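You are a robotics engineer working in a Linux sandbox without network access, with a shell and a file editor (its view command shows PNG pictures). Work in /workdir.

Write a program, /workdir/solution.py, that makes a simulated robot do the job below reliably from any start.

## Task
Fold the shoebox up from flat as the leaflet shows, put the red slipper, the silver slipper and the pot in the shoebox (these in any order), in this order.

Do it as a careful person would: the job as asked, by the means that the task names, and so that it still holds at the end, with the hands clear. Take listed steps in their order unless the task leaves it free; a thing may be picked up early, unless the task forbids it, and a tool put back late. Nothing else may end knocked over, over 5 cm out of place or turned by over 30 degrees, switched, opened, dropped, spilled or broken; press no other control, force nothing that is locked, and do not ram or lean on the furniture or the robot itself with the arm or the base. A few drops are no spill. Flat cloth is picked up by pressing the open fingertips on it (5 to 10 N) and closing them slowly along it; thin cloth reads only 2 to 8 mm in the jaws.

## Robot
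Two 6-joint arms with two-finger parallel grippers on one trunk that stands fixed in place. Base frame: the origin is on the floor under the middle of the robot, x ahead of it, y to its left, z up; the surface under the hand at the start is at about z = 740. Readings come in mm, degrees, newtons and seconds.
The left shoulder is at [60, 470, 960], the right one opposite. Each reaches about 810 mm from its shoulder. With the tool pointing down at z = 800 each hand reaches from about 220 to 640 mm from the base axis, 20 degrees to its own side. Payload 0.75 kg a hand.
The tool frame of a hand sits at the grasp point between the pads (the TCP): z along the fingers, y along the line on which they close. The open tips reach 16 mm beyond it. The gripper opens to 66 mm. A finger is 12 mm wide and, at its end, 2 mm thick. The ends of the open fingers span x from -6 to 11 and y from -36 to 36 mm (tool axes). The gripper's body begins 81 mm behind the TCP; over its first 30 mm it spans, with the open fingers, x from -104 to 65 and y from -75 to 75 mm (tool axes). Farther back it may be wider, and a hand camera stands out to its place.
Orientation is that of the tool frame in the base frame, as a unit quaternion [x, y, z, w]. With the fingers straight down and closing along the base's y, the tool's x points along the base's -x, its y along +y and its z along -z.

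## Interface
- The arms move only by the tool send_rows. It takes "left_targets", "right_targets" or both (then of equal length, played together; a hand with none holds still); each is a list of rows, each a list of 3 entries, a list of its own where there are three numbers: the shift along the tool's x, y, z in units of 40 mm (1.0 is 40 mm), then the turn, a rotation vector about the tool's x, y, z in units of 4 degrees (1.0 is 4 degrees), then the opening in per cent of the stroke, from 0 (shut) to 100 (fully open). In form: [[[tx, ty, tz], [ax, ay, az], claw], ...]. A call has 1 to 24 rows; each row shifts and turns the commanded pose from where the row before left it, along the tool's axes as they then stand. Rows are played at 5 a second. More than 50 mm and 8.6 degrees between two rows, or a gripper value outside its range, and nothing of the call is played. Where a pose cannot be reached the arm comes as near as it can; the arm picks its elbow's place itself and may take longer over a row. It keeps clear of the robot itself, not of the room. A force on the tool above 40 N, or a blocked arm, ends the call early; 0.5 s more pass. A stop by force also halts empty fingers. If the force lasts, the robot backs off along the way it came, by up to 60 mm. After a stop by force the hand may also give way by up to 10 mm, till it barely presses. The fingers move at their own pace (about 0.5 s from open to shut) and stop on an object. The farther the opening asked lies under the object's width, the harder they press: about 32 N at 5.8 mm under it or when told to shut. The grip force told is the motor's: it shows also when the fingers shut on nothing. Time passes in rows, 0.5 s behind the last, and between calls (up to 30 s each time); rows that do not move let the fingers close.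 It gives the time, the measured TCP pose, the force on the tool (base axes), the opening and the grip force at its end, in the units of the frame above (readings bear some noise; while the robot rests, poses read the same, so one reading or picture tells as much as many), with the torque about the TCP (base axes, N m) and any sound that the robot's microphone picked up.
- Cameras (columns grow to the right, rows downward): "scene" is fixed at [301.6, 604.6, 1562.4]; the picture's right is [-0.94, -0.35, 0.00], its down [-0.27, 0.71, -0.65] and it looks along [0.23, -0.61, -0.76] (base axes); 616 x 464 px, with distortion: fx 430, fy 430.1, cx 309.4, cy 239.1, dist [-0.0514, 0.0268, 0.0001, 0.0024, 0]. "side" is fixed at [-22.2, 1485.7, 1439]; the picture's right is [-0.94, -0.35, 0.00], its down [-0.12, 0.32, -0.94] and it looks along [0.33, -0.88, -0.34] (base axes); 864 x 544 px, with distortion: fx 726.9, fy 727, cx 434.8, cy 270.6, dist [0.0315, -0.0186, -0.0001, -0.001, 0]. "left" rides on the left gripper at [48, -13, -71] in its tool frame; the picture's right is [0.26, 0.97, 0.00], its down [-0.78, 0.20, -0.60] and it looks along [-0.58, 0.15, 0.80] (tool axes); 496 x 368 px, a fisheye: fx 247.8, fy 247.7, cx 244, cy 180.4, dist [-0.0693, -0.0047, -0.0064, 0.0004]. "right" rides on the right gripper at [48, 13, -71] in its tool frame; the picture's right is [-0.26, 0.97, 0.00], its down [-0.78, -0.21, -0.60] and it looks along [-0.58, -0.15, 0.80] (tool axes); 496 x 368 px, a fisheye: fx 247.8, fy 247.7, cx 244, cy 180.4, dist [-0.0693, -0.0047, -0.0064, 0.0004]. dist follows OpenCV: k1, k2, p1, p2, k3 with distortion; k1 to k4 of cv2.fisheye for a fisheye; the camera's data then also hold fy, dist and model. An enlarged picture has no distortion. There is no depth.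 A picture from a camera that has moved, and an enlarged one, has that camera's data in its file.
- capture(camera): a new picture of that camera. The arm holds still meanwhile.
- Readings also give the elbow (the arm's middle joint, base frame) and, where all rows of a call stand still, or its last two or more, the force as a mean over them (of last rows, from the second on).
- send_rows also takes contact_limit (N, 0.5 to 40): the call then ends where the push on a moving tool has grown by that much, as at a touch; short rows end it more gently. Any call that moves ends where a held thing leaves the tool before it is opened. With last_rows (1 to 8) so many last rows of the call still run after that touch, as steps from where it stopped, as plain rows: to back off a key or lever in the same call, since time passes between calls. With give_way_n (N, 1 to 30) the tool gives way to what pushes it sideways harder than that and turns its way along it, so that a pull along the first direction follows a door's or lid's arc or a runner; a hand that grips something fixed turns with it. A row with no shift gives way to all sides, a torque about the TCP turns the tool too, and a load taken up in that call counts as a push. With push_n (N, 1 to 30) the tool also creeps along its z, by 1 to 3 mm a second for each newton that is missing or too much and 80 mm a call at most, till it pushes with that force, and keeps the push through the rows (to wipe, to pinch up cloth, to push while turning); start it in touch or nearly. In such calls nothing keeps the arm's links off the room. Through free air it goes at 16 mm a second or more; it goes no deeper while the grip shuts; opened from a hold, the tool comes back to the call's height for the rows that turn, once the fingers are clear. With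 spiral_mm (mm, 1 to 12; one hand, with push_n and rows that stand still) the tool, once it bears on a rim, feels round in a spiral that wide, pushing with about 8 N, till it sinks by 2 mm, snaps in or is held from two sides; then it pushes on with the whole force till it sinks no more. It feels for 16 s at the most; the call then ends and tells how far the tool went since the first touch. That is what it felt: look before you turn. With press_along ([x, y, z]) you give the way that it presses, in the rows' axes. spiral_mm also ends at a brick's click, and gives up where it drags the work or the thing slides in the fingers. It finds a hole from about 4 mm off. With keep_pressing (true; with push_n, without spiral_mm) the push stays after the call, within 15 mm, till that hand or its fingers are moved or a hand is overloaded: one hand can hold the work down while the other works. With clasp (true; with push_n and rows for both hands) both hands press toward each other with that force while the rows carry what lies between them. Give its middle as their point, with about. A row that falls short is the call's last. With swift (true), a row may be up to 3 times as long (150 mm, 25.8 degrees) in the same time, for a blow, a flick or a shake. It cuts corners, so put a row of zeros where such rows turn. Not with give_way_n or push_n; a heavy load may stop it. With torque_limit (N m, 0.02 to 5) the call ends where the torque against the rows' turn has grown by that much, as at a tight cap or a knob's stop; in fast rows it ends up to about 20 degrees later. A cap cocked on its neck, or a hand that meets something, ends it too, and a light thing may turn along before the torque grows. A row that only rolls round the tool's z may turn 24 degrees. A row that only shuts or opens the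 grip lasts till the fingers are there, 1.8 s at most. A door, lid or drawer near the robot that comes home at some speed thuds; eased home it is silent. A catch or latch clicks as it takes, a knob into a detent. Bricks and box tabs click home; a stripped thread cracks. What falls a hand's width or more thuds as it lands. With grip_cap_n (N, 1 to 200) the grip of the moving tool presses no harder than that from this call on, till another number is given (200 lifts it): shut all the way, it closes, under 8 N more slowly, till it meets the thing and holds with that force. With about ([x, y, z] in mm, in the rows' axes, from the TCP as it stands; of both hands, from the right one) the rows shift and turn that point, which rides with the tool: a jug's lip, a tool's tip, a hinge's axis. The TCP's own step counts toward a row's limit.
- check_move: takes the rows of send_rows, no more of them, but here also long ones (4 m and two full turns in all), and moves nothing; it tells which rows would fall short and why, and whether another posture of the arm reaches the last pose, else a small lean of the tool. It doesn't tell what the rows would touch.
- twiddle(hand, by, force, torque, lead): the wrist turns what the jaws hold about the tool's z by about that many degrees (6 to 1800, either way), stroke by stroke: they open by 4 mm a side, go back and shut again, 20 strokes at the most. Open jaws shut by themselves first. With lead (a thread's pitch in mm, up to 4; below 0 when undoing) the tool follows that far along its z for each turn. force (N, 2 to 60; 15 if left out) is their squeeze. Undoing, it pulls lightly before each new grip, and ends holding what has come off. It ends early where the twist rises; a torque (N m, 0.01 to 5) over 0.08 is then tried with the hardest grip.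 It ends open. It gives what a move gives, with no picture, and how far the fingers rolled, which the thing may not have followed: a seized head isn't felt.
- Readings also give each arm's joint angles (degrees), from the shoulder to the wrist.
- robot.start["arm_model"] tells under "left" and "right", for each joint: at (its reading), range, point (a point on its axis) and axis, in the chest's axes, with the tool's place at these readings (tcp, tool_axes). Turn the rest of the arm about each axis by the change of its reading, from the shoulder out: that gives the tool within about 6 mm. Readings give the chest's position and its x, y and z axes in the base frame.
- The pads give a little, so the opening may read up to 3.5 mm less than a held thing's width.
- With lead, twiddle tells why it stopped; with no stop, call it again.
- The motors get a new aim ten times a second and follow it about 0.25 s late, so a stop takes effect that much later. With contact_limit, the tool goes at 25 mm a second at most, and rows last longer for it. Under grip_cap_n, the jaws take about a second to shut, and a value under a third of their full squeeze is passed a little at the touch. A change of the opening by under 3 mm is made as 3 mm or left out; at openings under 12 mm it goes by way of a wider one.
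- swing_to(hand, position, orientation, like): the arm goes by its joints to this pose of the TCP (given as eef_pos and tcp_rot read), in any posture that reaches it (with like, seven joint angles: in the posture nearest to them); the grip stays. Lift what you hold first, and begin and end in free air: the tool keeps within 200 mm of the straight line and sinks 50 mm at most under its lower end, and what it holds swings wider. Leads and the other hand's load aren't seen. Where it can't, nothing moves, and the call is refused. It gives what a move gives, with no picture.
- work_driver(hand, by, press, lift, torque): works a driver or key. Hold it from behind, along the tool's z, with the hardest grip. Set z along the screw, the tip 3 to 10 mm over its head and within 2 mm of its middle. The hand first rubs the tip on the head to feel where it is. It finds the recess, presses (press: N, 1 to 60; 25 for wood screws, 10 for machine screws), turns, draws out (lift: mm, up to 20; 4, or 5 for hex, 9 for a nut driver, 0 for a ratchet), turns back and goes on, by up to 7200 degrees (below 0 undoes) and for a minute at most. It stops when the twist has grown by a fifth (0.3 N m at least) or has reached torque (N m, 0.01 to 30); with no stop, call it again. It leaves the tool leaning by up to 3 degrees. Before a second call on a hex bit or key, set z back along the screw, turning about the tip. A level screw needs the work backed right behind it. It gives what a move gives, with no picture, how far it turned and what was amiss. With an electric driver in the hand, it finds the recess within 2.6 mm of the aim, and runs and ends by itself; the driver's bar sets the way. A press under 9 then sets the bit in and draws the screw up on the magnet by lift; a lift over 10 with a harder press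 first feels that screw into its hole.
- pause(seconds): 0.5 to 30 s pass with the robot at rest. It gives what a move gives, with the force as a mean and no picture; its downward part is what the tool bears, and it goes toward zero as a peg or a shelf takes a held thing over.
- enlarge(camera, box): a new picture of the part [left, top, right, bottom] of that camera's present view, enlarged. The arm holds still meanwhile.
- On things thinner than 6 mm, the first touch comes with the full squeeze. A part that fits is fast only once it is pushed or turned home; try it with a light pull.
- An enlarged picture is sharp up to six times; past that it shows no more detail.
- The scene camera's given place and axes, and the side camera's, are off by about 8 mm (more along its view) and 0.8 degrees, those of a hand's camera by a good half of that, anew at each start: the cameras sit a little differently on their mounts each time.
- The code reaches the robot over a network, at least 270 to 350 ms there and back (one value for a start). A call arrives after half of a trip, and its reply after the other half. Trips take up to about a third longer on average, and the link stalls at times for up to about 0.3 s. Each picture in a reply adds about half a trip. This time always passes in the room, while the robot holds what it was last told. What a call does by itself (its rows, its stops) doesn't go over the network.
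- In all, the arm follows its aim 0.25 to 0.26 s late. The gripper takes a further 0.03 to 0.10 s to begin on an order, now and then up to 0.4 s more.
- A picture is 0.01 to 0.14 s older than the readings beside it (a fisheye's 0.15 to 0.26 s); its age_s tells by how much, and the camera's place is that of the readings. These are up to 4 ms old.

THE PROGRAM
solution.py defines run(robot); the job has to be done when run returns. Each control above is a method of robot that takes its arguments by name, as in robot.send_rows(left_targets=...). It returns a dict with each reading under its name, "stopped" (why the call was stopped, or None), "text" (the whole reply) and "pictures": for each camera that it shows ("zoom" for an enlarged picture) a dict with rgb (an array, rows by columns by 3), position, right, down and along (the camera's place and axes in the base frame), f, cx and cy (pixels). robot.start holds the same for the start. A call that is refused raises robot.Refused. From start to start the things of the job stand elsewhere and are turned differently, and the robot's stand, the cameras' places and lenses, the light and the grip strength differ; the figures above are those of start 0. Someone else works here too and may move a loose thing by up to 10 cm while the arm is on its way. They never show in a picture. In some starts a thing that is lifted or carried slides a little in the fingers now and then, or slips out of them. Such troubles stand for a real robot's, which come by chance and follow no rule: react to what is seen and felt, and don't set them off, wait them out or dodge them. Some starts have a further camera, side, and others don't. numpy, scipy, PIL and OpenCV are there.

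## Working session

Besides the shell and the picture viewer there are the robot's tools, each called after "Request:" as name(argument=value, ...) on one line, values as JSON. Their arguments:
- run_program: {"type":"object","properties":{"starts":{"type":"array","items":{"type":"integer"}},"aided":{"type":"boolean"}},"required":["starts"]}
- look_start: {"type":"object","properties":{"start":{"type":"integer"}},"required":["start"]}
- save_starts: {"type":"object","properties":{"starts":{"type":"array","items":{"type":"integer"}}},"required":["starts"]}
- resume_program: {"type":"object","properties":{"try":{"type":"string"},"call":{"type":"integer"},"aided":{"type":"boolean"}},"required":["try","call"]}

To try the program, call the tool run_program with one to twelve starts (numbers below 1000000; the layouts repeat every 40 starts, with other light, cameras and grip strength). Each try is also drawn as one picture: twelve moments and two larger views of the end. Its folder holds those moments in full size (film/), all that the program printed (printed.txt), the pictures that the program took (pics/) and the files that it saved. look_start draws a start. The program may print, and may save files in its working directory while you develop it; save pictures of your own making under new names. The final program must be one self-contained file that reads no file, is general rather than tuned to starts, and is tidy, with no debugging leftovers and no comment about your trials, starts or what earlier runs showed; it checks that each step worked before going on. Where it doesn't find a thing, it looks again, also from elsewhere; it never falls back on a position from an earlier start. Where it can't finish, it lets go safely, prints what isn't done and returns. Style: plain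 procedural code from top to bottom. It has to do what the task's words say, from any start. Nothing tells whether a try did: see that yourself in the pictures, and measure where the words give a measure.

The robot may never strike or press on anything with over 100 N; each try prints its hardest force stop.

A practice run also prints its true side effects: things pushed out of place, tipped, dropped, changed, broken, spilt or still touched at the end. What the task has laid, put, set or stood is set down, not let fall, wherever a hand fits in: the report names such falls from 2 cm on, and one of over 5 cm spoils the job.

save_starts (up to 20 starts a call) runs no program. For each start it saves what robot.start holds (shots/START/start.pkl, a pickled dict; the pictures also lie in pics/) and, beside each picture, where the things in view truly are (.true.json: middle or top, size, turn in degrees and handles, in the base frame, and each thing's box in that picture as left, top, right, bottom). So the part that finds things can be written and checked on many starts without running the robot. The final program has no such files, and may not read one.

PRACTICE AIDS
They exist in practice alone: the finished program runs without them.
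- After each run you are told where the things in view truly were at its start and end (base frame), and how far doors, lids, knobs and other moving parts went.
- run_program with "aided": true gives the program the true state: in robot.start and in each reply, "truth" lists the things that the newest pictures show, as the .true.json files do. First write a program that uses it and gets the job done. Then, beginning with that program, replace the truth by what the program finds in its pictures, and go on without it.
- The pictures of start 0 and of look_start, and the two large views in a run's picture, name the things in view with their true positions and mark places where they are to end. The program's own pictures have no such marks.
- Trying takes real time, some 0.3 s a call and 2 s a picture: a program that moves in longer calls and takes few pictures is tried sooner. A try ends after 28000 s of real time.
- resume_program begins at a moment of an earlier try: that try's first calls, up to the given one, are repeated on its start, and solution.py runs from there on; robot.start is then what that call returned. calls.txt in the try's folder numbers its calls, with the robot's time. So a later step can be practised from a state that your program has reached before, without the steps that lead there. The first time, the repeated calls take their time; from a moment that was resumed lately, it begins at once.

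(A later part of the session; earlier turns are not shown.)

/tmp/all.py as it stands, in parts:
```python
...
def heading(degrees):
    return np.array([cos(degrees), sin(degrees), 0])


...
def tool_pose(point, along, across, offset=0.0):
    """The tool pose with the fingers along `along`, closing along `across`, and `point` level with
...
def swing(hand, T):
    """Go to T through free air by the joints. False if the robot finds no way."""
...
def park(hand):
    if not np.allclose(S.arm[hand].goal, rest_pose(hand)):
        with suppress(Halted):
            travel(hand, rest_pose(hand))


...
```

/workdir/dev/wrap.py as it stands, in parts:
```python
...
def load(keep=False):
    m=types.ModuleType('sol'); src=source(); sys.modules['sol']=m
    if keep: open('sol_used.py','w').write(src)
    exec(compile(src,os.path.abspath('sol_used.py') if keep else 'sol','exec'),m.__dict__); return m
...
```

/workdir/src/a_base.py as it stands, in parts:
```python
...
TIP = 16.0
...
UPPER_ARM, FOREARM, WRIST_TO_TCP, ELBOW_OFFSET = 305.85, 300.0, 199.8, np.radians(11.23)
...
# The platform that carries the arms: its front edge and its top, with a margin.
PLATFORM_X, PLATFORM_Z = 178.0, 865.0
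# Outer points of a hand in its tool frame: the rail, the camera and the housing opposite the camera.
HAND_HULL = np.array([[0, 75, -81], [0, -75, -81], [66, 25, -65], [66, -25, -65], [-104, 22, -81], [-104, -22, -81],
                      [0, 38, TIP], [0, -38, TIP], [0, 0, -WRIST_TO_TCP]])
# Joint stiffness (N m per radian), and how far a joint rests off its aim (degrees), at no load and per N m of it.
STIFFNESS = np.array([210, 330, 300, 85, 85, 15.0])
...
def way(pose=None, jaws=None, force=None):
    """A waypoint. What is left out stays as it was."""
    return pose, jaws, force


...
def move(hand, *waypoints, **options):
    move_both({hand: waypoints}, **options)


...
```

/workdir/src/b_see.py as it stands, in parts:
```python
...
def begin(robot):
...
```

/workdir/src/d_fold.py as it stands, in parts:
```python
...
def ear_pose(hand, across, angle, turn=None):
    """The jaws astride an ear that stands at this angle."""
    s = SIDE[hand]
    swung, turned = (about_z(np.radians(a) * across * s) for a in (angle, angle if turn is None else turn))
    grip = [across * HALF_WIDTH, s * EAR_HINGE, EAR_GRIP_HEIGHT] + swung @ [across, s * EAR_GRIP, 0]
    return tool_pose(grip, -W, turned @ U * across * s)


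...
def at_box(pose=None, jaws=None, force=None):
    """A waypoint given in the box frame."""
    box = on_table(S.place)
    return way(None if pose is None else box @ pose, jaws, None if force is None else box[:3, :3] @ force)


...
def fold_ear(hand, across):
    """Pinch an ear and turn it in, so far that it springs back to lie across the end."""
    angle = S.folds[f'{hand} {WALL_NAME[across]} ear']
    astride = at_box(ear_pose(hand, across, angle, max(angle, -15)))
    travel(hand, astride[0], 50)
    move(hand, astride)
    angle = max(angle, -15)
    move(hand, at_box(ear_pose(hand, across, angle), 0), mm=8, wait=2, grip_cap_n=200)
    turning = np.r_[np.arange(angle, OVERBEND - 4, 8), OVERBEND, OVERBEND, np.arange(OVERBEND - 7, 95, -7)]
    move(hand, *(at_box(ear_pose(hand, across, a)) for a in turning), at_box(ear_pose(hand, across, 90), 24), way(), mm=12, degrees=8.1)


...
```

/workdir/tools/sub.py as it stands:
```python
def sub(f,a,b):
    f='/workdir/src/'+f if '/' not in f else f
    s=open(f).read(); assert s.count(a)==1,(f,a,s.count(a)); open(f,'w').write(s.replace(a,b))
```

```bash
cd /workdir; grep -n -E '^(<|>|  )' runs/044_start57/log.txt | head -40 | cut -c1-190; grep '^#185' runs/044_start57/log.txt; cat runs/044_start57/printed.txt | head; grep -E '^#18[0-5]' runs/044_start57/log.txt | cut -c1-200
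```

```text
3:> calibrate  @2 [280 46 174.9] 
45:< calibrate @43 ->  est [277.4  47.6  -5.2] [280 46 174.9] 
49:  found red slipper [344.8 357. ] 329 s=1.16 inbox [ 39.2 314.1] err [135.3 618.8] -0
53:  found silver slipper [ 294.2 -265. ] 86 s=0.99 inbox [  44.8 -309.8] err [  32.1 -627.1] 1
60:  found pot [ 423.8 -237.8] -4 s=1.00 inbox [ 171.5 -271.1] err [ 291.8 -573. ] -30
61:> set_aside red slipper @55 [280 46 174.9] 
65:  found red slipper [345.7 357.1] 329 s=1.11 inbox [ 40.1 314.3] err [136.2 618.9] 0
66:< set_aside @58 -> None est [277.4  47.6  -5.2] [280 46 174.9] 
67:> set_aside silver slipper @58 [280 46 174.9] 
71:  found silver slipper [ 292.3 -265.8] 81 s=0.99 inbox [  43.1 -310.8] err [  30.3 -627.9] -4
72:  plan right [ 292.3 -265.8   81.3] [ 296.  -428.    81.3] (0, 0)
83:< set_aside @71 -> None est [277.4  47.6  -5.2] [280 46 174.9] 
84:> set_aside pot @71 [280 46 174.9] 
88:  found pot [ 424.2 -238. ] -6 s=1.00 inbox [ 171.9 -271.3] err [ 292.2 -573.2] -32
89:  plan right [ 424.2 -238.     0. ] [ 464. -368.    0.] (0, 0)
100:< set_aside @84 -> None est [277.4  47.6  -5.2] [280 46 174.9] 
101:> do_step the back wall @84 [280 46 174.9] 
102:> drag_box [320.  50.  10.] @84 [280 46 174.9] 
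111:< drag_box @92 -> None est [320.  50.  10.] [322 48 -171.9] LWT=1 RWT=1
116:  box 1v None q=1.09 at [318.3  50.1   8.5] err [82.1  3.9  0.4] 
121:  box 1v None q=1.15 at [318.8  49.9   8.5] err [82.8  4.   0.4] 
140:  box 1v back q=1.10 at [314.8  50.9  10.2] err [75.1  6.6 -0.2] FW=0(87) BW=87(0) LFE=0(-34) LBE=-36(0)
141:< do_step @118 -> None est [314.8  50.9  10.2] [318 50 -169.6] FW=87 LFE=-34 RFE=-34 LWT=1 RWT=1
142:> do_step the front wall @118 [318 50 -169.6] FW=87 LFE=-34 RFE=-34 LWT=1 RWT=1
143:> drag_box [ 360. -100.   20.] @118 [318 50 -169.6] FW=87 LFE=-34 RFE=-34 LWT=1 RWT=1
154:< drag_box @128 -> None est [ 360. -100.   20.] [362 -96 -161.1] FW=86 LFE=-34 RFE=-34 LWT=1 RWT=1
159:  box 1v None q=1.00 at [359.  -95.6  19.1] err [ 162.7 -286.     0.1] FW=0(86) BW=85(0) RFE=0(-34) RBE=-36(0)
164:  box 1v None q=1.01 at [359.5 -95.6  19.1] err [ 163.2 -286.2    0.2] FW=0(86) BW=86(0) RFE=0(-34) RBE=-36(0)
182:  box 1v front q=1.01 at [361.5 -95.2  19.8] err [ 167.2 -284.9    0.3] FW=85 BW=86 RFE=-32 RBE=-36(-30)
194:  box 1v front q=1.00 at [362.2 -94.2  19.6] err [ 168.  -284.     0.1] FW=96(86) BW=86(96) RFE=-43(-34) RBE=-36(-43)
195:< do_step @164 -> None est [362.2 -94.2  19.6] [364 -96 -160.5] FW=86 BW=96 LFE=-34 LBE=-43 RFE=-34 RBE=-43 LWT=1 RWT=1
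196:> do_step the left front ear @164 [364 -96 -160.5] FW=86 BW=96 LFE=-34 LBE=-43 RFE=-34 RBE=-43 LWT=1 RWT=1
197:> drag_box [310. -40. -10.] @164 [364 -96 -160.5] FW=86 BW=96 LFE=-34 LBE=-43 RFE=-34 RBE=-43 LWT=1 RWT=1
208:< drag_box @174 -> None est [310. -40. -10.] [317 -48 174.0] FW=86 BW=95 LFE=-34 LBE=-42 RFE=-34 RBE=-42 LWT=1 RWT=1
213:  box 1v None q=0.97 at [314.4 -46.7  -5.9] err [  73.5 -188.9    0.1] FW=95(85) BW=86(95) LFE=-43(-34) LBE=-35(-42)
218:  box 1v None q=0.99 at [314.9 -46.5  -6. ] err [  74.2 -188.4    0. ] FW=95(85) BW=86(95) LFE=-43(-34) LBE=-35(-42)
222:< do_step @185 HALTED out of reach [317 -48 174.0] FW=85 BW=95 LFE=-34 LBE=-42 RFE=-34 RBE=-42 LWT=1 RWT=1
229:> do_step the left front ear @191 [317 -48 174.0] FW=85 BW=95 LFE=-34 LBE=-42 RFE=-34 RBE=-42 LWT=1 RWT=1
233:  box 1v left front ear q=0.99 at [315.1 -46.9  -6. ] err [  74.6 -188.8   -0.1] FW=95(85) BW=85(95) LFE=-44(-34) LBE=-35(-42)
234:> set_aside red slipper @194 [317 -48 174.1] FW=85 BW=95 LFE=-34 LBE=-42 RFE=-34 RBE=-42 LWT=1 RWT=1
#185 368s fold_ear:1126  L[-0 -0 20] F[ 1 -2  3] o49.6/0    left hand out of reach, approached as far as the arm can: row 4 (row 4: the arm would meet the robot's body; short by 6.0 mm and 0.0 degrees)
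Not done: folding the shoebox, putting the red slipper in it, putting the silver slipper in it, putting the pot in it (out of reach).
#180 360s press_on:1051  R[ 0  1 -1] F[1 2 4] o3.8/0   
#181 362s press_on:1052  R[-1  0 -1] F[-0  1 16] o3.8/0   
#182 362s picture_of_box:876 capt   
#183 364s fold_ear:1125  L[ 0 -0  2] F[ 4 -4 -0] o49.6/0   
#184 366s fold_ear:1125 swin   
#185 368s fold_ear:1126  L[-0 -0 20] F[ 1 -2  3] o49.6/0    left hand out of reach, approached as far as the arm can: row 4 (row 4: the arm would meet the robot's body; short by 6.0 mm and 0.0 degrees
```

```bash
cd /workdir; sed -n '/^#15[5-9]/,/^#262/p' runs/044_start44/log.txt | grep -v -E 'swin +$|capt +$' | sed -E 's/ +/ /g' | cut -c1-175 | head -90
```

```text
#155 318s fold_wall:1116 L[-2 0 2] F[-12 12 17] o26.5/3 [420_28_-2.6] FW=164 LFE=-76 RFE=-76 
#156 320s fold_wall:1116 L[-2 0 2] F[-12 11 18] o26.5/2 FW=165 LFE=-79 RFE=-79 
#157 321s fold_wall:1116 L[-2 0 1] F[-8 8 20] o26.5/2 LFE=-81 RFE=-81 
#158 322s fold_wall:1116 L[-2 0 1] F[-7 6 22] o26.3/2 [420_28_-2.5] LFE=-82 RFE=-82 
#159 324s fold_wall:1116 L[-2 0 1] F[-2 1 25] o26.5/2 FW=166 
#160 327s fold_wall:1118 L[-1 -1 -1] F[ 8 -10 -3] o25.6/0 FW=98 LFE=-46 RFE=-46 
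#161 329s picture_of_box:875 L[-2 -1 -1] F[-2 2 -5] o25.6/0 
#162 330s picture_of_box:875 L[-2 -1 -1] F[ 0 0 -5] o65.5/0 
 box 1v front q=0.93 at [416.8 26.7 -2.5] err [ 0.7 -0.7 0.2] FW=97 BW=85 LFE=-46 LBE=-37
< do_step @164 -> None est [416.8 26.7 -2.5] [420 28 -2.5] FW=98 BW=86 LFE=-46 LBE=-35 RFE=-46 RBE=-35 RWT=1
> do_step the left front ear @164 [420 28 -2.5] FW=98 BW=86 LFE=-46 LBE=-35 RFE=-46 RBE=-35 RWT=1
#165 335s press_on:1049 R[-1 0 -1] F[-0 -1 -4] o3.4/0 [420_29_-2.7] 
#167 339s press_on:1051 R[ 0 -0 -0] F[-1 0 2] o3.4/0 
#168 341s press_on:1052 R[-1 -0 -2] F[ 6 6 15] o3.2/0 
 box 1v None q=0.94 at [416.6 27.5 -2.7] err [ 0.1 -0.5 0.2] FW=97 BW=85 LFE=-47 LBE=-36
#170 343s fold_ear:1125 L[-1 1 1] F[ 4 -2 -2] o49.5/0 
#171 345s fold_ear:1125 swin [420_28_-2.7] 
#172 347s fold_ear:1126 L[-0 -0 -1] F[ 2 -2 3] o49.5/0 
#173 348s fold_ear:1128 L[-21 -9 -3] F[1 2 0] o0.9/28 [410_27_3.8] FW=91 LFE=-9 RFE=-45 ROW=1 STOP stopped in row 2 (right hand): the force on the tool passed its limit at 40 
< do_step @173 HALTED stopped in row 2 (right hand): the force on the tool passed its limit at 40 N (the readings are from [410 27 3.8] FW=91 BW=86 LFE=-9 LBE=-35 RFE=-45 RBE=
#174 349s let_go:340 R[-2 -2 -2] F[ 1 1 20] o3.2/0 LFE=-10 
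#175 351s let_go:340 L[-0 0 0] F[-1 2 -1] o29.9/0 LFE=-24 
#176 353s let_go:341 L[-2 1 -3] F[-1 1 -6] o29.9/0 
#177 355s let_go:340 R[-2 -1 -2] F[-7 -7 7] o3.2/0 [411_28_3.8] 
#178 357s let_go:341 R[ 0 -0 -4] F[-1 1 -4] o3.4/0 [411_27_3.8] 
#179 360s attempt:1464 swin LBE=-34 
#180 362s attempt:1464 swin [411_27_3.9] 
> do_step the left front ear @180 [411 27 3.9] FW=91 BW=86 LFE=-24 LBE=-34 RFE=-45 RBE=-35
#181 364s picture_of_box:875 L[-0 0 -0] F[ 8 -3 2] o65.9/0 
#182 366s picture_of_box:875 swin [411_27_3.8] 
 box 1v left front ear q=0.68 at [409.8 25.6 4. ] err [ 2.3 -0.9 0.4] FW=109(91) BW=85 LFE=-8(-24) LBE=-36
 box 3v left front ear q=0.75 at [409.1 25.5 3.9] err [ 1.5 -1.1 0.2] FW=109(91) BW=85 LFE=-35(-24) LBE=-36
> set_aside red slipper @187 [411 27 3.8] FW=91 BW=86 LFE=-24 LBE=-34 RFE=-45 RBE=-35
 found red slipper [364.8 371.4] 199 s=1.17 inbox [-20.9 348.1] err [ 1. -0.2] -0
< set_aside @189 -> None est [409.1 25.5 3.9] [411 27 3.8] FW=91 BW=86 LFE=-24 LBE=-34 RFE=-45 RBE=-35
> set_aside silver slipper @189 [411 27 3.8] FW=91 BW=86 LFE=-24 LBE=-34 RFE=-45 RBE=-35
#190 378s look_down:838 swin [411_27_3.9] 
#191 379s look_down:839 R[-1 -2 -0] F[ 2 -0 -2] o65.7/0 
 found silver slipper [ 315.4 -414.4] 143 s=0.97 inbox [-123.1 -432.6] err [2.4 1.8] 3
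< set_aside @193 -> None est [409.1 25.5 3.9] [411 27 3.9] FW=91 BW=86 LFE=-24 LBE=-34 RFE=-45 RBE=-35
> set_aside pot @193 [411 27 3.9] FW=91 BW=86 LFE=-24 LBE=-34 RFE=-45 RBE=-35
#194 384s look_down:839 swin [411_27_3.8] 
 found pot [ 475.1 -391.9] -5 s=1.00 inbox [ 37.8 -420.9] err [1.1 2.9] 1
< set_aside @195 -> None est [409.1 25.5 3.9] [411 27 3.8] FW=91 BW=86 LFE=-24 LBE=-34 RFE=-45 RBE=-35
#196 387s press_on:1049 R[ 1 0 -0] F[-6 -2 -0] o2.9/0 
#198 391s press_on:1051 R[-1 -0 1] F[1 1 4] o2.9/0 
#199 393s press_on:1052 R[-2 -2 -2] F[ 3 1 18] o2.5/0 [411_28_3.9] 
#200 395s picture_of_box:875 swin [411_28_3.8] 
 box 1v None q=0.37 at [389.9 26.3 -2.2] err [-17.6 -0.9 -5.8] FW=109(91) BW=83 LFE=-35(-24) LBE=-32
 box 1v None q=0.36 at [389.6 26. -2.1] err [-18. -1.2 -5.7] FW=109(91) BW=83 LFE=-35(-24) LBE=-33
 box 1v None q=0.38 at [390.4 25.7 -1.7] err [-17.2 -1.5 -5.3] FW=109(91) BW=83 LFE=-35(-24) LBE=-33
 box 1v None q=0.36 at [390. 26.5 -2.2] err [-17.5 -0.7 -5.8] FW=109(91) BW=83 LFE=-35(-24) LBE=-32
 box 1v None q=0.36 at [389.8 26.5 -2.2] err [-17.7 -0.7 -5.9] FW=109(91) BW=83 LFE=-35(-24) LBE=-32
< do_step @209 HALTED the shoebox is not to be made out [411 28 3.8] FW=91 BW=86 LFE=-24 LBE=-34 RFE=-45 RBE=-35
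#210 406s let_go:340 L[-1 -0 -2] F[-6 4 -1] o65.9/0 
#211 408s let_go:340 R[-0 -0 -2] F[-3 -3 2] o2.9/0 [412_28_3.8] 
#212 410s let_go:341 R[ 1 1 -1] F[-1 -0 -5] o2.9/0 
#214 414s attempt:1464 swin [412_28_3.9] 
> do_step the left front ear @214 [412 28 3.9] FW=91 BW=86 LFE=-24 LBE=-34 RFE=-45 RBE=-35
#215 416s picture_of_box:875 swin [412_28_3.8] 
 box 1v None q=0.38 at [389.8 26. -2.1] err [-18.8 -1.6 -5.7] FW=109(91) BW=83 LFE=-35(-24) LBE=-33
 box 1v None q=0.37 at [389.1 25.7 -2.1] err [-19.5 -1.8 -5.8] FW=109(91) BW=82 LFE=-35(-24) LBE=-33
 box 1v None q=0.70 at [407.9 27.7 3.5] err [-0.6 0.1 -0.2] FW=109(91) BW=85 LFE=-35(-24) LBE=-36
> set_aside red slipper @218 [412 28 3.8] FW=91 BW=86 LFE=-24 LBE=-34 RFE=-45 RBE=-35
 found red slipper [364.3 371.4] 199 s=1.17 inbox [-22.7 345.7] err [ 0.6 -0.2] -0
< set_aside @220 -> None est [407.9 27.7 3.5] [412 28 3.8] FW=91 BW=86 LFE=-24 LBE=-34 RFE=-45 RBE=-35
> set_aside silver slipper @220 [412 28 3.8] FW=91 BW=86 LFE=-24 LBE=-34 RFE=-45 RBE=-35
#221 424s look_down:838 swin [412_28_3.9] 
#222 426s look_down:839 R[-1 -2 1] F[6 3 1] o65.7/0 
 found silver slipper [ 314.9 -414. ] 143 s=0.98 inbox [-119.6 -435.2] err [1.9 2.2] 3
< set_aside @224 -> None est [407.9 27.7 3.5] [412 28 3.9] FW=91 BW=86 LFE=-24 LBE=-34 RFE=-45 RBE=-35
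> set_aside pot @224 [412 28 3.9] FW=91 BW=86 LFE=-24 LBE=-34 RFE=-45 RBE=-35
#225 430s look_down:839 swin [412_28_3.8] 
 found pot [ 475.5 -391.4] -3 s=1.00 inbox [ 42.1 -422.4] err [1.4 3.4] 3
< set_aside @226 -> None est [407.9 27.7 3.5] [412 28 3.8] FW=91 BW=86 LFE=-24 LBE=-34 RFE=-45 RBE=-35
#227 433s press_on:1049 R[1 0 0] F[-7 -1 -1] o3.8/0 
#229 438s press_on:1051 R[-2 1 1] F[1 2 2] o3.8/0 
#230 440s press_on:1052 R[-3 -1 -3] F[-2 -0 16] o3.8/0 
 box 1v None q=0.74 at [408.4 27.2 3.5] err [-0.1 -0.4 -0.1] FW=109(91) BW=85 LFE=-35(-24) LBE=-35
#233 444s fold_ear:1125 L[-0 -1 -1] F[-7 5 -1] o49.9/0 
#235 448s fold_ear:1126 L[ 1 -0 -0] F[ 1 -1 4] o49.9/0 
#236 450s fold_ear:1128 L[-4 -3 -1] F[-7 3 0] o0.9/28 [409_28_5.7] BW=85 LFE=-11 RBE=-34 
#237 455s fold_ear:1130 L[-4 2 -2] F[-8 5 0] o0.9/28 [410_29_4.8] FW=90 LFE=85 LBE=-33 
#238 461s fold_ear:1130 L[ -9 -32 -2] F[ 6 -13 -5] o0.9/28 [410_29_4.2] LFE=125 
#239 463s fold_ear:1130 L[ 0 -1 0] F[ 8 -9 -4] o23.9/0 LFE=80 
#240 465s picture_of_box:875 L[-1 2 -1] F[-2 1 -5] o23.9/0 
#241 467s picture_of_box:875 L[-1 1 1] F[ 1 -2 -5] o65.7/0 
 box 1v left front ear q=0.73 at [406.5 28.3 4. ] err [-0. 0.3 -0.1] FW=109(90) BW=85 LFE=81 LBE=-35
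 box 3v left front ear q=0.73 at [406.5 28.3 4. ] err [ 0. 0.3 -0. ] FW=109(90) BW=85 LFE=83 LBE=-35
< do_step @247 -> None est [406.5 28.3 4. ] [410 29 4.2] FW=90 BW=85 LFE=80 LBE=-33 RFE=-45 RBE=-34
```

```bash
cd /workdir; ls -t dev tools | head -80 | tr '\n' ' '; grep -l check_move -r dev tools 2>/dev/null; sed -n '/^> do_step the right end/,/^#240/p' runs/044_start46/log.txt | grep -v -E 'swin +$|capt +$' | sed -E 's/ +/ /g' | cut -c1-175 | head -60
```

```text
dev: __pycache__ watch.py aid.py wrap.py maps.pkl fold.py lib3.py lib2.py ctr lib1.py kin.py vis0.py lib0.py  tools: ds.py sub.py sm.sh lg.sh clear.py ov.py dyn.py last.sh calfit.py plot.py __pycache__ cam.py geom.py mont.py > do_step the right end wall @219 [372 -13 3.8] FW=89 BW=89 LFE=80 LBE=79 RFE=80 RBE=80 LWT=1 RWT=1
 box 1v None q=1.01 at [368.8 -9.8 4. ] err [ 1. -1.1 -0.1] FW=89 BW=88 RFE=81 RBE=81
#221 449s loosen_edge:1071 R[ 0 -0 1] F[ 6 4 -2] o61.9/0 
#223 452s meet_edge:1060 R[1 2 0] F[3 3 3] o61.9/0 
#224 455s meet_edge:1061 R[1 1 1] F[ -5 -12 11] o63.6/4 
#225 458s loosen_edge:1074 R[1 2 1] F[ -5 -12 12] o62.9/2 RWT=2 RIW=2 
#226 460s loosen_edge:1075 R[0 1 1] F[ 7 6 -4] o65.7/0 RWT=1 RIW=1 
#227 461s meet_edge:1060 R[1 0 1] F[ 7 6 -3] o65.7/0 
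#228 464s meet_edge:1061 R[ 1 -1 1] F[ -8 -15 14] o65.9/1 
#229 465s raise_panel:1086 R[0 1 2] F[ 3 -1 3] o65.9/0 
#230 471s raise_panel:1101 R[ 4 -53 -14] F[-6 -8 -0] o65.9/0 FW=85 BW=85 RFE=82 RBE=81 ROW=39 RWT=12 RIW=11 
#231 474s raise_panel:1101 R[-1 2 -0] F[-7 -9 -1] o25.8/1 FW=83 BW=82 RFE=89 RBE=89 ROW=84 RWT=7 RIW=6 
#232 478s raise_end:1138 R[ 1 1 -0] F[ 8 7 -0] o25.6/0 RFE=81 RBE=80 ROW=45 RWT=24 RIW=1 
#233 481s roll_end:1145 R[ 1 -2 -0] F[2 0 3] o59.9/0 
#234 487s roll_end:1147 R[ 1 -2 -2] F[-8 -7 4] o55.7/0 FW=81 BW=81 RFE=112 RBE=110 ROW=94 RWT=69 RIW=10 
#235 489s roll_end:1147 R[ 3 5 20] F[-16 -16 25] o40.1/1 FW=82 BW=82 RFE=104 RBE=104 ROW=92 RWT=37 RIW=64 
< do_step @235 HALTED the end wall does not give [372 -13 3.8] FW=82 BW=82 LFE=80 LBE=79 RFE=104 RBE=104 LWT=1 ROW=92 RWT=37 RIW=64
#236 490s let_go:340 R[ 3 5 18] F[-10 -13 22] o40.1/1 FW=83 BW=83 RFE=103 RBE=103 RIW=68 
#237 492s let_go:341 R[-1 0 -2] F[-1 -2 -5] o39.5/0 [372_-13_4.0] FW=84 BW=84 RFE=83 RBE=83 ROW=51 RWT=34 RIW=35 
#238 494s let_go:340 L[-0 0 -1] F[ 4 -1 7] o3.6/0 [373_-14_3.8] 
#239 496s let_go:341 L[-1 0 -1] F[-1 2 -6] o3.6/0 [373_-14_4.1] ROW=50 
> do_step the right end wall @241 [373 -14 4.0] FW=84 BW=84 LFE=80 LBE=79 RFE=83 RBE=83 LWT=1 ROW=50 RWT=34 RIW=35
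#242 502s picture_of_box:875 R[ 1 -1 1] F[ 7 3 -0] o65.5/0 
#243 504s picture_of_box:875 swin [373_-14_4.1] 
 box 1v right outer q=0.79 at [368.8 -11.1 4.2] err [ 0.4 -2. -0.2] FW=84 BW=83 RFE=81 RBE=81 ROW=54 RWT=33 RIW=33
 box 3v right outer q=0.84 at [369.2 -12. 4.2] err [ 0.9 -2.9 -0.2] FW=83 BW=84 RFE=81 RBE=81 ROW=54 RWT=33 RIW=33
> set_aside red slipper @248 [373 -14 4.1] FW=84 BW=84 LFE=80 LBE=79 RFE=83 RBE=83 LWT=1 ROW=50 RWT=34 RIW=35
#249 514s look_down:838 swin [373_-14_4.0] 
#250 516s look_down:839 L[-1 1 0] F[ 4 -2 1] o65.9/0 
#251 518s look_down:839 swin [373_-14_4.1] 
 found red slipper [353.6 341.5] 32 s=1.09 inbox [ 10.5 353.7] err [-1. -2.9] 1
< set_aside @252 -> None est [369.2 -12. 4.2] [373 -14 4.1] FW=84 BW=84 LFE=80 LBE=79 RFE=83 RBE=83 LWT=1 ROW=50 RWT=34 RIW=35
> set_aside silver slipper @252 [373 -14 4.1] FW=84 BW=84 LFE=80 LBE=79 RFE=83 RBE=83 LWT=1 ROW=50 RWT=34 RIW=35
#253 520s look_down:838 swin [373_-14_4.0] 
 found silver slipper [ 340.7 -374.2] 205 s=1.00 inbox [ -55.2 -359.1] err [ 2.8 -1.5] 0
< set_aside @255 -> None est [369.2 -12. 4.2] [373 -14 4.0] FW=84 BW=84 LFE=80 LBE=79 RFE=83 RBE=83 LWT=1 ROW=50 RWT=34 RIW=35
> set_aside pot @255 [373 -14 4.0] FW=84 BW=84 LFE=80 LBE=79 RFE=83 RBE=83 LWT=1 ROW=50 RWT=34 RIW=35
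#256 525s look_down:839 swin [373_-14_4.1] 
 found pot [ 555.8 -284.9] -1 s=1.00 inbox [ 165.9 -285.9] err [0.4 1.5] -2
< set_aside @257 -> None est [369.2 -12. 4.2] [373 -14 4.1] FW=84 BW=84 LFE=80 LBE=79 RFE=83 RBE=83 LWT=1 ROW=50 RWT=34 RIW=35
#258 528s press_on:1049 L[-0 -0 -0] F[ 4 -2 -0] o2.5/0 
#260 533s press_on:1051 L[-0 -1 -3] F[ 2 -1 2] o2.5/0 
#261 535s press_on:1052 L[-1 -0 -2] F[ 7 -8 19] o2.5/0 [373_-14_3.8] 
 box 1v None q=0.84 at [370. -12.9 4.1] err [ 1.2 -3.2 -0.1] FW=83 BW=84 RFE=81 RBE=81 ROW=54(50) RWT=33 RIW=33
#264 538s fold_end:1169 R[0 0 1] F[ 6 3 -1] o60.4/0 
#266 543s roll_end:1145 R[ 0 -0 -2] F[2 2 2] o60.4/0 
#267 548s roll_end:1147 R[-1 -1 -0] F[-7 -6 3] o54.5/0 [373_-14_4.0] FW=83 BW=83 RFE=89 RBE=89 ROW=87 RWT=44 RIW=44 
#268 550s roll_end:1147 R[0 0 0] F[-7 -6 3] o39.3/1 FW=85 BW=85 RWT=66 RIW=70 
#269 553s roll_end:1147 R[ 0 1 -0] F[-7 -9 2] o23.4/0 RFE=90 RBE=90 ROW=89 RWT=77 RIW=89 
#270 556s roll_end:1155 R[ 0 2 -2] F[ 0 1 -1] o8.9/1 ROW=90 RWT=72 RIW=108 STOP stopped in row 5 (right hand): the held thing left the tool; the commanded pose is now the meas
#271 557s roll_end:1155 L[-1 0 -2] F[-2 1 16] o2.5/0 
#272 558s roll_end:1155 R[ 0 2 -2] F[ 6 10 -5] o9.7/2 
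#273 560s roll_end:1156 R[-3 0 -1] F[-5 4 13] o10.8/4 [372_-14_4.0] RWT=73 RIW=107 
#274 564s roll_end:1155 R[-2 2 -3] F[ 4 8 -7] o9.1/3 [372_-14_3.8] RWT=69 RIW=111 
#275 566s roll_end:1156 R[-5 -1 -2] F[ 3 18 20] o9.9/4 [372_-15_3.6] RWT=70 RIW=110 
#276 568s roll_end:1159 R[-0 2 -2] F[ 7 10 -4] o23.8/0 [372_-15_3.7] ROW=89 RWT=63 RIW=104 
#277 570s press_on:1049 R[-1 -1 -4] F[-2 -1 -4] o23.6/0 RFE=84 RBE=84 ROW=51 RWT=41 RIW=65 
#278 572s press_on:1049 R[-1 -1 -3] F[ 0 0 -4] o3.0/0 
#280 575s press_on:1051 R[2 1 1] F[2 1 2] o3.0/0 
#281 577s press_on:1052 R[2 1 0] F[ 9 9 20] o3.0/0 FW=87 BW=87 RFE=85 RBE=85 ROW=50 RWT=44 RIW=74 
```

```bash
cd /workdir; for r in 044_start2 044_start41 044_start43 044_start44; do echo == $r; grep -E 'raise_panel:1101|raise_end|roll_end:114[57]' runs/$r/log.txt | tail -14 | sed -E 's/ +/ /g; s/#[0-9]+ [0-9]+s //' | grep -v 'roll_end:1145' | cut -c1-130; done
```

```text
== 044_start2
raise_panel:1101 R[ -1 -54 -13] F[-6 -8 1] o66.0/0 [345_7_0.6] FW=85 BW=85 RFE=82 RBE=81 ROW=40 RWT=11 RIW=10 
raise_panel:1101 R[-0 1 0] F[-6 -9 -0] o26.0/1 FW=84 BW=82 RFE=89 RBE=89 ROW=84 RWT=7 RIW=7 
raise_end:1138 R[ 0 1 -0] F[ 6 9 -1] o26.0/0 RFE=81 RBE=80 ROW=45 RWT=23 RIW=1 
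roll_end:1147 R[ 1 -1 2] F[-5 -6 3] o54.2/0 [345_8_0.6] FW=82 BW=81 RFE=112 RBE=109 ROW=93 RWT=66 RIW=10 
roll_end:1147 R[-0 2 2] F[-5 -6 3] o39.2/0 FW=85 BW=85 RFE=90 RBE=90 ROW=89 RWT=92 RIW=36 
roll_end:1147 R[-1 3 3] F[-6 -6 2] o22.4/1 FW=86 BW=86 ROW=90 RWT=104 RIW=57 
raise_panel:1101 L[ -0 54 -13] F[-5 7 -0] o65.6/0 [344_8_0.1] LFE=84 LOW=41 LWT=11 LIW=10 
raise_panel:1101 L[-0 -1 0] F[-6 9 -1] o25.6/0 LFE=89 LOW=85 LWT=7 LIW=6 
raise_end:1138 L[ 1 -1 2] F[ 6 -8 -2] o25.6/0 LFE=85 LOW=45 LWT=23 LIW=1 
roll_end:1147 L[ 0 2 -1] F[-4 6 3] o54.2/0 [344_8_0.3] LFE=90 LBE=90 LOW=90 LWT=70 LIW=10 
roll_end:1147 L[-0 -1 1] F[-6 7 4] o39.8/0 LWT=102 LIW=22 
roll_end:1147 L[ 0 -1 2] F[-5 8 3] o21.6/2 [344_8_0.2] LWT=104 LIW=57 
== 044_start41
raise_panel:1101 R[ 1 -54 -12] F[-6 -6 1] o66.0/0 [369_-9_1.9] FW=85 BW=84 RFE=82 RBE=81 ROW=41 RWT=9 RIW=9 
raise_panel:1101 R[-1 2 0] F[-5 -8 1] o26.4/1 FW=83 BW=82 RFE=89 RBE=89 ROW=84 RWT=7 RIW=7 
raise_end:1138 R[ 2 -0 2] F[ 7 7 -1] o26.4/0 RFE=81 RBE=80 ROW=45 RWT=24 RIW=1 
roll_end:1147 R[ 1 -1 1] F[-5 -6 4] o53.8/0 FW=82 BW=81 RFE=110 RBE=108 ROW=93 RWT=66 RIW=10 
roll_end:1147 R[1 0 2] F[-4 -5 4] o39.6/0 FW=85 BW=85 RFE=89 RBE=89 ROW=88 RWT=91 RIW=39 
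roll_end:1147 R[-0 2 3] F[-6 -5 5] o22.8/1 FW=86 BW=86 RFE=90 RBE=90 ROW=90 RWT=103 RIW=58 
raise_panel:1101 L[ -0 53 -13] F[-6 8 0] o66.0/1 [368_-9_1.8] FW=86 BW=86 LBE=83 LOW=40 LWT=13 LIW=11 
raise_panel:1101 L[ 0 -2 0] F[-6 8 -0] o26.4/0 BW=87 LBE=89 LOW=85 LWT=8 LIW=6 
raise_end:1138 L[ 1 -0 0] F[ 7 -8 -1] o26.1/0 FW=87 LBE=85 LOW=45 LWT=24 LIW=1 
roll_end:1147 L[1 0 1] F[-6 6 3] o53.5/0 LFE=90 LBE=90 LOW=90 LWT=70 LIW=10 
roll_end:1147 L[ 1 -1 2] F[-4 7 4] o39.6/1 LWT=104 LIW=20 
roll_end:1147 L[ 0 -1 2] F[-5 7 4] o24.1/0 [368_-10_1.7] LWT=103 LIW=56 
== 044_start43
raise_panel:1101 R[ 5 -55 -15] F[-6 -8 1] o65.9/0 [372_-14_3.0] FW=86 BW=86 RFE=82 RBE=82 ROW=39 RWT=12 RIW=12 
raise_panel:1101 R[ 0 2 -0] F[-6 -8 0] o26.1/1 FW=84 BW=83 RFE=89 RBE=89 ROW=85 RWT=7 RIW=6 
raise_end:1138 R[ 0 1 -1] F[ 7 7 -0] o26.1/0 RFE=82 RBE=81 ROW=46 RWT=24 RIW=1 
roll_end:1147 R[ 2 -1 0] F[-6 -4 3] o55.8/0 FW=82 BW=82 RFE=107 RBE=106 ROW=92 RWT=68 RIW=10 
roll_end:1147 R[2 0 2] F[-6 -8 4] o37.1/1 FW=86 BW=86 RFE=91 RBE=91 ROW=90 RWT=104 RIW=24 
roll_end:1147 R[1 0 2] F[-5 -8 4] o21.4/3 RFE=90 RBE=90 RWT=103 RIW=58 
raise_panel:1101 L[ -3 53 -12] F[-6 7 2] o65.9/0 FW=86 LFE=84 LBE=83 LOW=41 LWT=10 LIW=10 
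raise_panel:1101 L[-1 -3 -0] F[-6 10 0] o25.7/0 FW=87 BW=86 LFE=89 LOW=84 LWT=7 LIW=7 
raise_end:1138 L[ 1 -2 2] F[ 8 -9 -1] o25.7/0 BW=87 LBE=85 LOW=45 LWT=23 LIW=1 
roll_end:1147 L[1 1 1] F[-6 7 3] o53.4/0 LFE=90 LBE=90 LOW=90 LWT=70 LIW=10 
roll_end:1147 L[ 0 -2 3] F[-6 6 3] o39.4/0 [371_-13_3.0] LOW=88 LWT=94 LIW=34 
roll_end:1147 L[-1 -1 3] F[-5 8 3] o23.4/2 LOW=90 LWT=103 LIW=58 
== 044_start44
raise_panel:1101 R[ 2 -54 -13] F[-7 -8 1] o66.1/0 [355_2_0.2] FW=86 BW=85 RFE=83 RBE=82 ROW=42 RWT=10 RIW=9 
raise_panel:1101 R[1 3 1] F[-6 -8 0] o26.1/0 BW=83 RFE=89 RBE=89 ROW=86 RWT=7 RIW=6 
raise_end:1138 R[ 1 0 -0] F[ 7 8 -1] o25.9/0 RFE=84 RBE=81 ROW=46 RWT=24 RIW=1 
roll_end:1147 R[ 2 -1 1] F[-5 -6 4] o53.6/0 [355_3_0.2] FW=85 BW=82 RFE=96 RBE=95 ROW=91 RWT=67 RIW=11 
roll_end:1147 R[0 1 3] F[-5 -5 3] o39.4/1 FW=86 BW=86 RFE=90 RBE=90 ROW=90 RWT=104 RIW=18 
roll_end:1147 R[1 1 2] F[-4 -9 4] o21.4/1 RIW=57 
raise_panel:1101 L[ -0 55 -15] F[-5 8 0] o65.9/1 [355_3_0.2] LFE=83 LBE=82 LOW=37 LWT=13 LIW=12 
raise_panel:1101 L[-1 -2 0] F[-6 10 -2] o25.7/1 BW=86 LFE=89 LOW=84 LWT=7 LIW=6 
raise_end:1138 L[ 2 -0 0] F[ 6 -8 -2] o25.7/0 [355_2_0.2] BW=87 LBE=85 LOW=45 LWT=24 LIW=1 
roll_end:1147 L[2 2 0] F[-6 7 3] o53.1/0 LFE=90 LBE=90 LOW=90 LWT=71 LIW=11 
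roll_end:1147 L[ 0 -2 1] F[-6 6 3] o39.6/1 LOW=89 LWT=102 LIW=26 
roll_end:1147 L[ 1 -1 1] F[-5 7 3] o23.6/0 LWT=101 LIW=62 
```

```bash
cd /workdir; cp solution.py dev/sol_dev.py; cat > solution.py <<'EOF'
import sys; sys.path.insert(0,'/workdir/dev')
import wrap, numpy as np, pickle
from scipy.spatial.transform import Rotation as R
def run(robot):
    m=wrap.load(); m.begin(robot); S=m.S; out=[]
    for hand,s in (('left',1),('right',-1)):
      for yaw in ((0,45,90,135,-45,-90) if hand=='left' else (0,90)):
        def P(x,y,z): return m.tool_pose([x,y*s,z-16],-m.W,m.heading(90+yaw*s))
        m.swing(hand,P(330,200,960))
        for y in (-20,60,140,220,300,400):
          for x in (170,190,205,220,240,260):
            poses=[S.arm[hand].command]+[P(x,y,z) for z in np.linspace(940,733,24)]
            rows=[]
            for a,b in zip(poses,poses[1:]):
                d=np.linalg.inv(a)@b; rows.append([(d[:3,3]/40).tolist(),(np.degrees(R.from_matrix(d[:3,:3]).as_rotvec())/4).tolist(),100.])
            try: t=robot.check_move(**{hand+'_targets':rows})['text']
            except robot.Refused as e: t='REF '+str(e)
            out.append((hand,yaw,x,y,t))
      m.park(hand)
    pickle.dump(out,open('probe.pkl','wb'))
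EOF
```

```text
(no output)
```

Request:
run_program(starts=[57], aided=true)

```text
start 57: the program ran to its end; ended at 120 s after 300 calls; force stops 0; side effects: none; picture: runs/045_start57/film.png
truly, at the start (base frame, mm): shoebox middle [280.0, 46.0, 741.0], turned 85.0 degrees; red slipper middle [348.0, 356.0, 758.0], turned -121.0 degrees; shoebox inside top [276.0, 47.0, 742.0], turned 85.0 degrees; silver slipper middle [296.0, -268.0, 758.0], turned -5.0 degrees; pot middle [426.0, -241.0, 759.0], turned -64.0 degrees; shoebox left inner wall middle [263.0, -149.0, 741.0], turned to 0.0 degrees (shut 90.0, open 0.0); shoebox left front ear middle [371.0, -100.0, 741.0], turned to 0.0 degrees (shut 90.0, open 0.0); shoebox left wall top middle [266.0, -118.0, 741.0], turned to 0.0 degrees (shut 90.0, open 0.0); shoebox left outer wall middle [269.0, -88.0, 741.0], turned to 0.0 degrees (shut 90.0, open 0.0); shoebox left back ear middle [166.0, -82.0, 741.0], turned to 0.0 degrees (shut 90.0, open 0.0); shoebox front wall middle [385.0, 37.0, 741.0], turned to 0.0 degrees (shut 90.0, open 0.0); shoebox right outer wall middle [292.0, 180.0, 741.0], turned to 0.0 degrees (shut 90.0, open 0.0); shoebox back wall middle [176.0, 55.0, 741.0], turned to -0.0 degrees (shut 90.0, open 0.0); shoebox right wall top middle [295.0, 211.0, 741.0], turned to 0.0 degrees (shut 90.0, open 0.0); shoebox right back ear middle [190.0, 193.0, 741.0], turned to 0.0 degrees (shut 90.0, open 0.0); shoebox right front ear middle [395.0, 174.0, 741.0], turned to 0.0 degrees (shut 90.0, open 0.0)
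truly, at the end (base frame, mm): shoebox middle [280.0, 46.0, 741.0], turned 85.0 degrees; red slipper middle [348.0, 356.0, 758.0], turned -121.0 degrees; shoebox inside top [276.0, 47.0, 742.0], turned 85.0 degrees; silver slipper middle [296.0, -268.0, 758.0], turned -5.0 degrees; pot middle [426.0, -241.0, 759.0], turned -64.0 degrees; shoebox right inner wall middle [298.0, 241.0, 741.0], turned to 0.0 degrees (shut 90.0, open 0.0); shoebox right wall top middle [295.0, 211.0, 741.0], turned to 0.0 degrees (shut 90.0, open 0.0); shoebox right outer wall middle [292.0, 180.0, 741.0], turned to 0.0 degrees (shut 90.0, open 0.0); shoebox right front ear middle [395.0, 174.0, 741.0], turned to 0.0 degrees (shut 90.0, open 0.0); shoebox right back ear middle [190.0, 193.0, 741.0], turned to 0.0 degrees (shut 90.0, open 0.0); shoebox left inner wall middle [263.0, -149.0, 741.0], turned to 0.0 degrees (shut 90.0, open 0.0); shoebox left wall top middle [266.0, -118.0, 741.0], turned to 0.0 degrees (shut 90.0, open 0.0); shoebox left front ear middle [371.0, -100.0, 741.0], turned to 0.0 degrees (shut 90.0, open 0.0); shoebox left outer wall middle [269.0, -88.0, 741.0], turned to 0.0 degrees (shut 90.0, open 0.0); shoebox left back ear middle [166.0, -82.0, 741.0], turned to 0.0 degrees (shut 90.0, open 0.0); shoebox front wall middle [385.0, 37.0, 741.0], turned to 0.0 degrees (shut 90.0, open 0.0)
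truly, parts that move: shoebox left inner wall turns from 90 (shut) to 0 (open) degrees: 0 at the start, 0 to 0 on the way, 0 at the end; shoebox left front ear turns from 90 (shut) to 0 (open) degrees: 0 at the start, 0 to 0 on the way, 0 at the end; shoebox left wall top turns from 90 (shut) to 0 (open) degrees: 0 at the start, 0 to 0 on the way, 0 at the end; shoebox left outer wall turns from 90 (shut) to 0 (open) degrees: 0 at the start, 0 to 0 on the way, 0 at the end; shoebox left back ear turns from 90 (shut) to 0 (open) degrees: 0 at the start, 0 to 0 on the way, 0 at the end; shoebox front wall turns from 90 (shut) to 0 (open) degrees: 0 at the start, 0 to 0 on the way, 0 at the end; shoebox right outer wall turns from 90 (shut) to 0 (open) degrees: 0 at the start, 0 to 0 on the way, 0 at the end; shoebox back wall turns from 90 (shut) to 0 (open) degrees: -0 at the start, -0 to -0 on the way, -0 at the end
```

```bash
cd /workdir; cp dev/sol_dev.py solution.py; python3 - <<'EOF'
import pickle,re,numpy as np
o=pickle.load(open('runs/045_start57/probe.pkl','rb'))
print(o[0][4][:700]); print(o[8][4][:400])
Z=np.linspace(940,733,24); cur=None
for i in range(0,len(o),6):
    h,yaw,_,y,_=o[i]; s=''
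    for _,_,x,_,t in o[i:i+6]:
        r=re.search(r'row (\d+)[^;]*?(body|reach|joint|limit)',t)
        s+=f' {Z[int(r.group(1))-1]:4.0f}{r.group(2)[0]}' if r else '   ok '
    if (h,yaw)!=cur: print(h,yaw); cur=(h,yaw)
    print('   y',f'{y:4}',s)
EOF
```

```text
left hand would fall short: row 12, 13, 14, 15, 16, 17, 18, 19, 20, 21, 22, 23, 24 (row 12: the arm would meet the robot's body; short by 11.0 mm and 0.0 degrees; no clear posture reaches the last pose from here)
left hand would fall short: row 19, 20, 21, 22, 23, 24 (row 19: the arm would meet the robot's body; short by 7.0 mm and 0.0 degrees; no clear posture reaches the last pose from here; it does with the tool turned by [0.0, 30.0, 0.0] degrees about the base axes)
left 0
   y  -20   841b  832b  778b  760b  751b   ok 
   y   60   850b  823b  778b  760b  751b   ok 
   y  140   850b  823b  778b  760b  751b   ok 
   y  220   850b  823b  778b  760b  751b   ok 
   y  300   850b  823b  778b  760b  751b   ok 
   y  400   895b  832b  778b  760b  751b   ok 
left 45
   y  -20   841b  841b  841b  814b  751b   ok 
   y   60   850b  850b  850b  814b  751b   ok 
   y  140   850b  850b  850b  814b  751b   ok 
   y  220   850b  850b  850b  814b  751b   ok 
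   y  300   850b  850b  850b  814b  751b   ok 
   y  400   922b  895b  859b  832b  751b   ok 
left 90
   y  -20   841b  841b  841b  823b  760b   ok 
   y   60   850b  850b  850b  823b  760b   ok 
   y  140   850b  850b  850b  823b  760b   ok 
   y  220   850b  850b  850b  823b  760b   ok 
   y  300   850b  850b  850b  823b  760b   ok 
   y  400   913b  886b  859b  832b  769b   ok 
left 135
   y  -20   940j  940j  940j  940j  940j  940j
   y   60   940j  940j  940j  940j  940j  940j
   y  140   940j  940j  940j  940j  940j  940j
   y  220   940j  940j  940j  940j  940j  940j
   y  300   940j  940j  940j  940j  940j  733b
   y  400   886b  850b  841b  814b  796b  742b
left -45
   y  -20   841b  841b  841b  814b  751b   ok 
   y   60   850b  850b  850b  814b  751b   ok 
   y  140   850b  850b  850b  814b  751b   ok 
   y  220   850b  850b  850b  814b  751b   ok 
   y  300   850b  850b  850b  814b  751b   ok 
   y  400   859b  850b  850b  814b  751b   ok 
left -90
   y  -20   841b  841b  841b  823b  760b   ok 
   y   60   850b  850b  850b  823b  760b   ok 
   y  140   850b  850b  850b  823b  760b   ok 
   y  220   850b  850b  850b  823b  760b   ok 
   y  300   850b  850b  850b  823b  760b   ok 
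   y  400   913b  895b  859b  832b  760b   ok 
right 0
   y  -20   841b  832b  778b  760b  751b   ok 
   y   60   850b  823b  778b  760b  751b   ok 
   y  140   850b  823b  778b  760b  751b   ok 
   y  220   850b  823b  778b  760b  751b   ok 
   y  300   850b  823b  778b  760b  751b   ok 
   y  400   895b  832b  787b  760b  751b   ok 
right 90
   y  -20   841b  841b  841b  823b  760b   ok 
   y   60   850b  850b  850b  823b  760b   ok 
   y  140   850b  850b  850b  823b  760b   ok 
   y  220   850b  850b  850b  823b  760b   ok 
   y  300   850b  850b  850b  823b  760b   ok 
   y  400   913b  886b  859b  832b  769b   ok 
```

```bash
cd /workdir; python3 - <<'EOF'
import re,glob
for f in sorted(glob.glob('runs/04[34]_start*/log.txt')+glob.glob('runs/03[78]_start*/log.txt')):
    L=open(f).read().split('\n'); out=[]; cur={}; n=0; mx=0;F=0
    for l in L:
        for k,v in re.findall(r'\b(FW|BW)=(-?\d+)(?!\()',l if l.startswith('#') else ''): cur[k]=int(v)
        if 'fold_wall' in l:
            w=max(cur,key=cur.get) if cur else None
            if w and cur[w]>130:
                n+=1; mx=cur[w]; ww=w; F=re.findall(r'F\[([^\]]*)\]',l)[0].split()[-1]
            elif n: out.append(f'{ww} {mx}->{cur[ww]} n{n} F{F}'); n=0
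    print(f.split('/')[1],' | '.join(out))
EOF
```

```text
037_start10 
037_start12 
037_start2 
037_start33 
038_start13 BW 162->88 n2 F11 | FW 161->88 n2 F9
038_start2 BW 162->88 n2 F10 | FW 162->88 n2 F12
038_start24 BW 163->88 n2 F13 | FW 162->88 n2 F12
038_start39 BW 163->88 n2 F11 | FW 162->88 n2 F11
043_start13 BW 161->88 n2 F11 | FW 162->89 n2 F10
043_start2 
043_start24 BW 162->88 n2 F11 | FW 160->88 n2 F10
043_start8 BW 163->89 n2 F12 | FW 162->88 n2 F11
044_start2 BW 162->88 n2 F10 | FW 162->89 n2 F12
044_start41 BW 163->88 n2 F14 | FW 162->89 n2 F10
044_start43 BW 163->89 n2 F14 | FW 162->89 n2 F12
044_start44 BW 162->88 n2 F11 | FW 160->85 n1 F11 | FW 166->98 n5 F25
044_start46 BW 158->87 n2 F14 | FW 162->88 n2 F11
044_start57 FW 160->87 n2 F12 | BW 158->85 n1 F11 | BW 165->96 n3 F18
```

```bash
cd /workdir; grep -E '^> (do_step|drag)' runs/044_start46/log.txt | cut -c1-120 | head -12; cat tools/sub.py; python3 - <<'EOF'
import sys; sys.path.insert(0,'tools')
from sub import sub
sub('d_fold.py',"""    move(hand, astride)
    angle = max(angle, -15)
    move(hand, at_box(ear_pose(hand, across, angle), 0), mm=8, wait=2, grip_cap_n=200)
""","""    angle = max(angle, -15)
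    move(hand, astride, at_box(ear_pose(hand, across, angle)))
    move(hand, way(jaws=0), wait=2, grip_cap_n=200)
""")
sub('a_base.py',"""PLATFORM_X, PLATFORM_Z = 178.0, 865.0
# Outer points of a hand in its tool frame: the rail, the camera and the housing opposite the camera.
HAND_HULL = np.array([[0, 75, -81], [0, -75, -81], [66, 25, -65], [66, -25, -65], [-104, 22, -81], [-104, -22, -81],
                      [0, 38, TIP], [0, -38, TIP], [0, 0, -WRIST_TO_TCP]])
""","""PLATFORM_X, PLATFORM_Z = 178.0, 855.0
# Outer points of a hand in its tool frame: the rail, the camera, the housing opposite the camera, and the fingers.
HAND_HULL = np.array([[x, side * y, z] for side in (1, -1) for x, y, z in (
    (0, 75, -81), (66, 25, -65), (-104, 22, -81), (0, 36, TIP), (0, 44, -14), (0, 53, -50), (0, 0, -WRIST_TO_TCP))])
""")
EOF
```

```text
> do_step the back wall @70 [429 -33 12.1] 
> drag_box [390. -40. -20.] @70 [429 -33 12.1] 
> drag_box [390. -40. -20.] @82 [412 -50 -12.3] LWT=1 RWT=1
> do_step the front wall @117 [402 -48 -16.7] BW=87 LBE=-34 RBE=-34 LWT=1 RWT=1
> do_step the left front ear @144 [405 -47 -17.1] FW=88 BW=87 LFE=-34 LBE=-34 RFE=-34 RBE=-34 LWT=1 RWT=1
> do_step the left back ear @160 [404 -47 -16.6] FW=88 BW=87 LFE=80 LBE=-34 RFE=-34 RBE=-34 LWT=1
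> drag_box [360. -10.  10.] @160 [404 -47 -16.6] FW=88 BW=87 LFE=80 LBE=-34 RFE=-34 RBE=-34 LWT=1
> do_step the right front ear @189 [374 -12 4.8] FW=88 BW=88 LFE=80 LBE=80 RFE=-34 RBE=-34 LWT=1 RWT=1
> do_step the right back ear @208 [373 -13 4.3] FW=89 BW=88 LFE=80 LBE=79 RFE=80 RBE=-34 LWT=1 RWT=1
> do_step the right end wall @219 [372 -13 3.8] FW=89 BW=89 LFE=80 LBE=79 RFE=80 RBE=80 LWT=1 RWT=1
> do_step the right end wall @241 [373 -14 4.0] FW=84 BW=84 LFE=80 LBE=79 RFE=83 RBE=83 LWT=1 ROW=50 RWT=34 RIW=35
> do_step the right end wall @300 [373 -16 3.9] FW=88 BW=86 LFE=80 LBE=79 RFE=87 RBE=85 ROW=51 RWT=32 RIW=65
def sub(f,a,b):
    f='/workdir/src/'+f if '/' not in f else f
    s=open(f).read(); assert s.count(a)==1,(f,a,s.count(a)); open(f,'w').write(s.replace(a,b))
```

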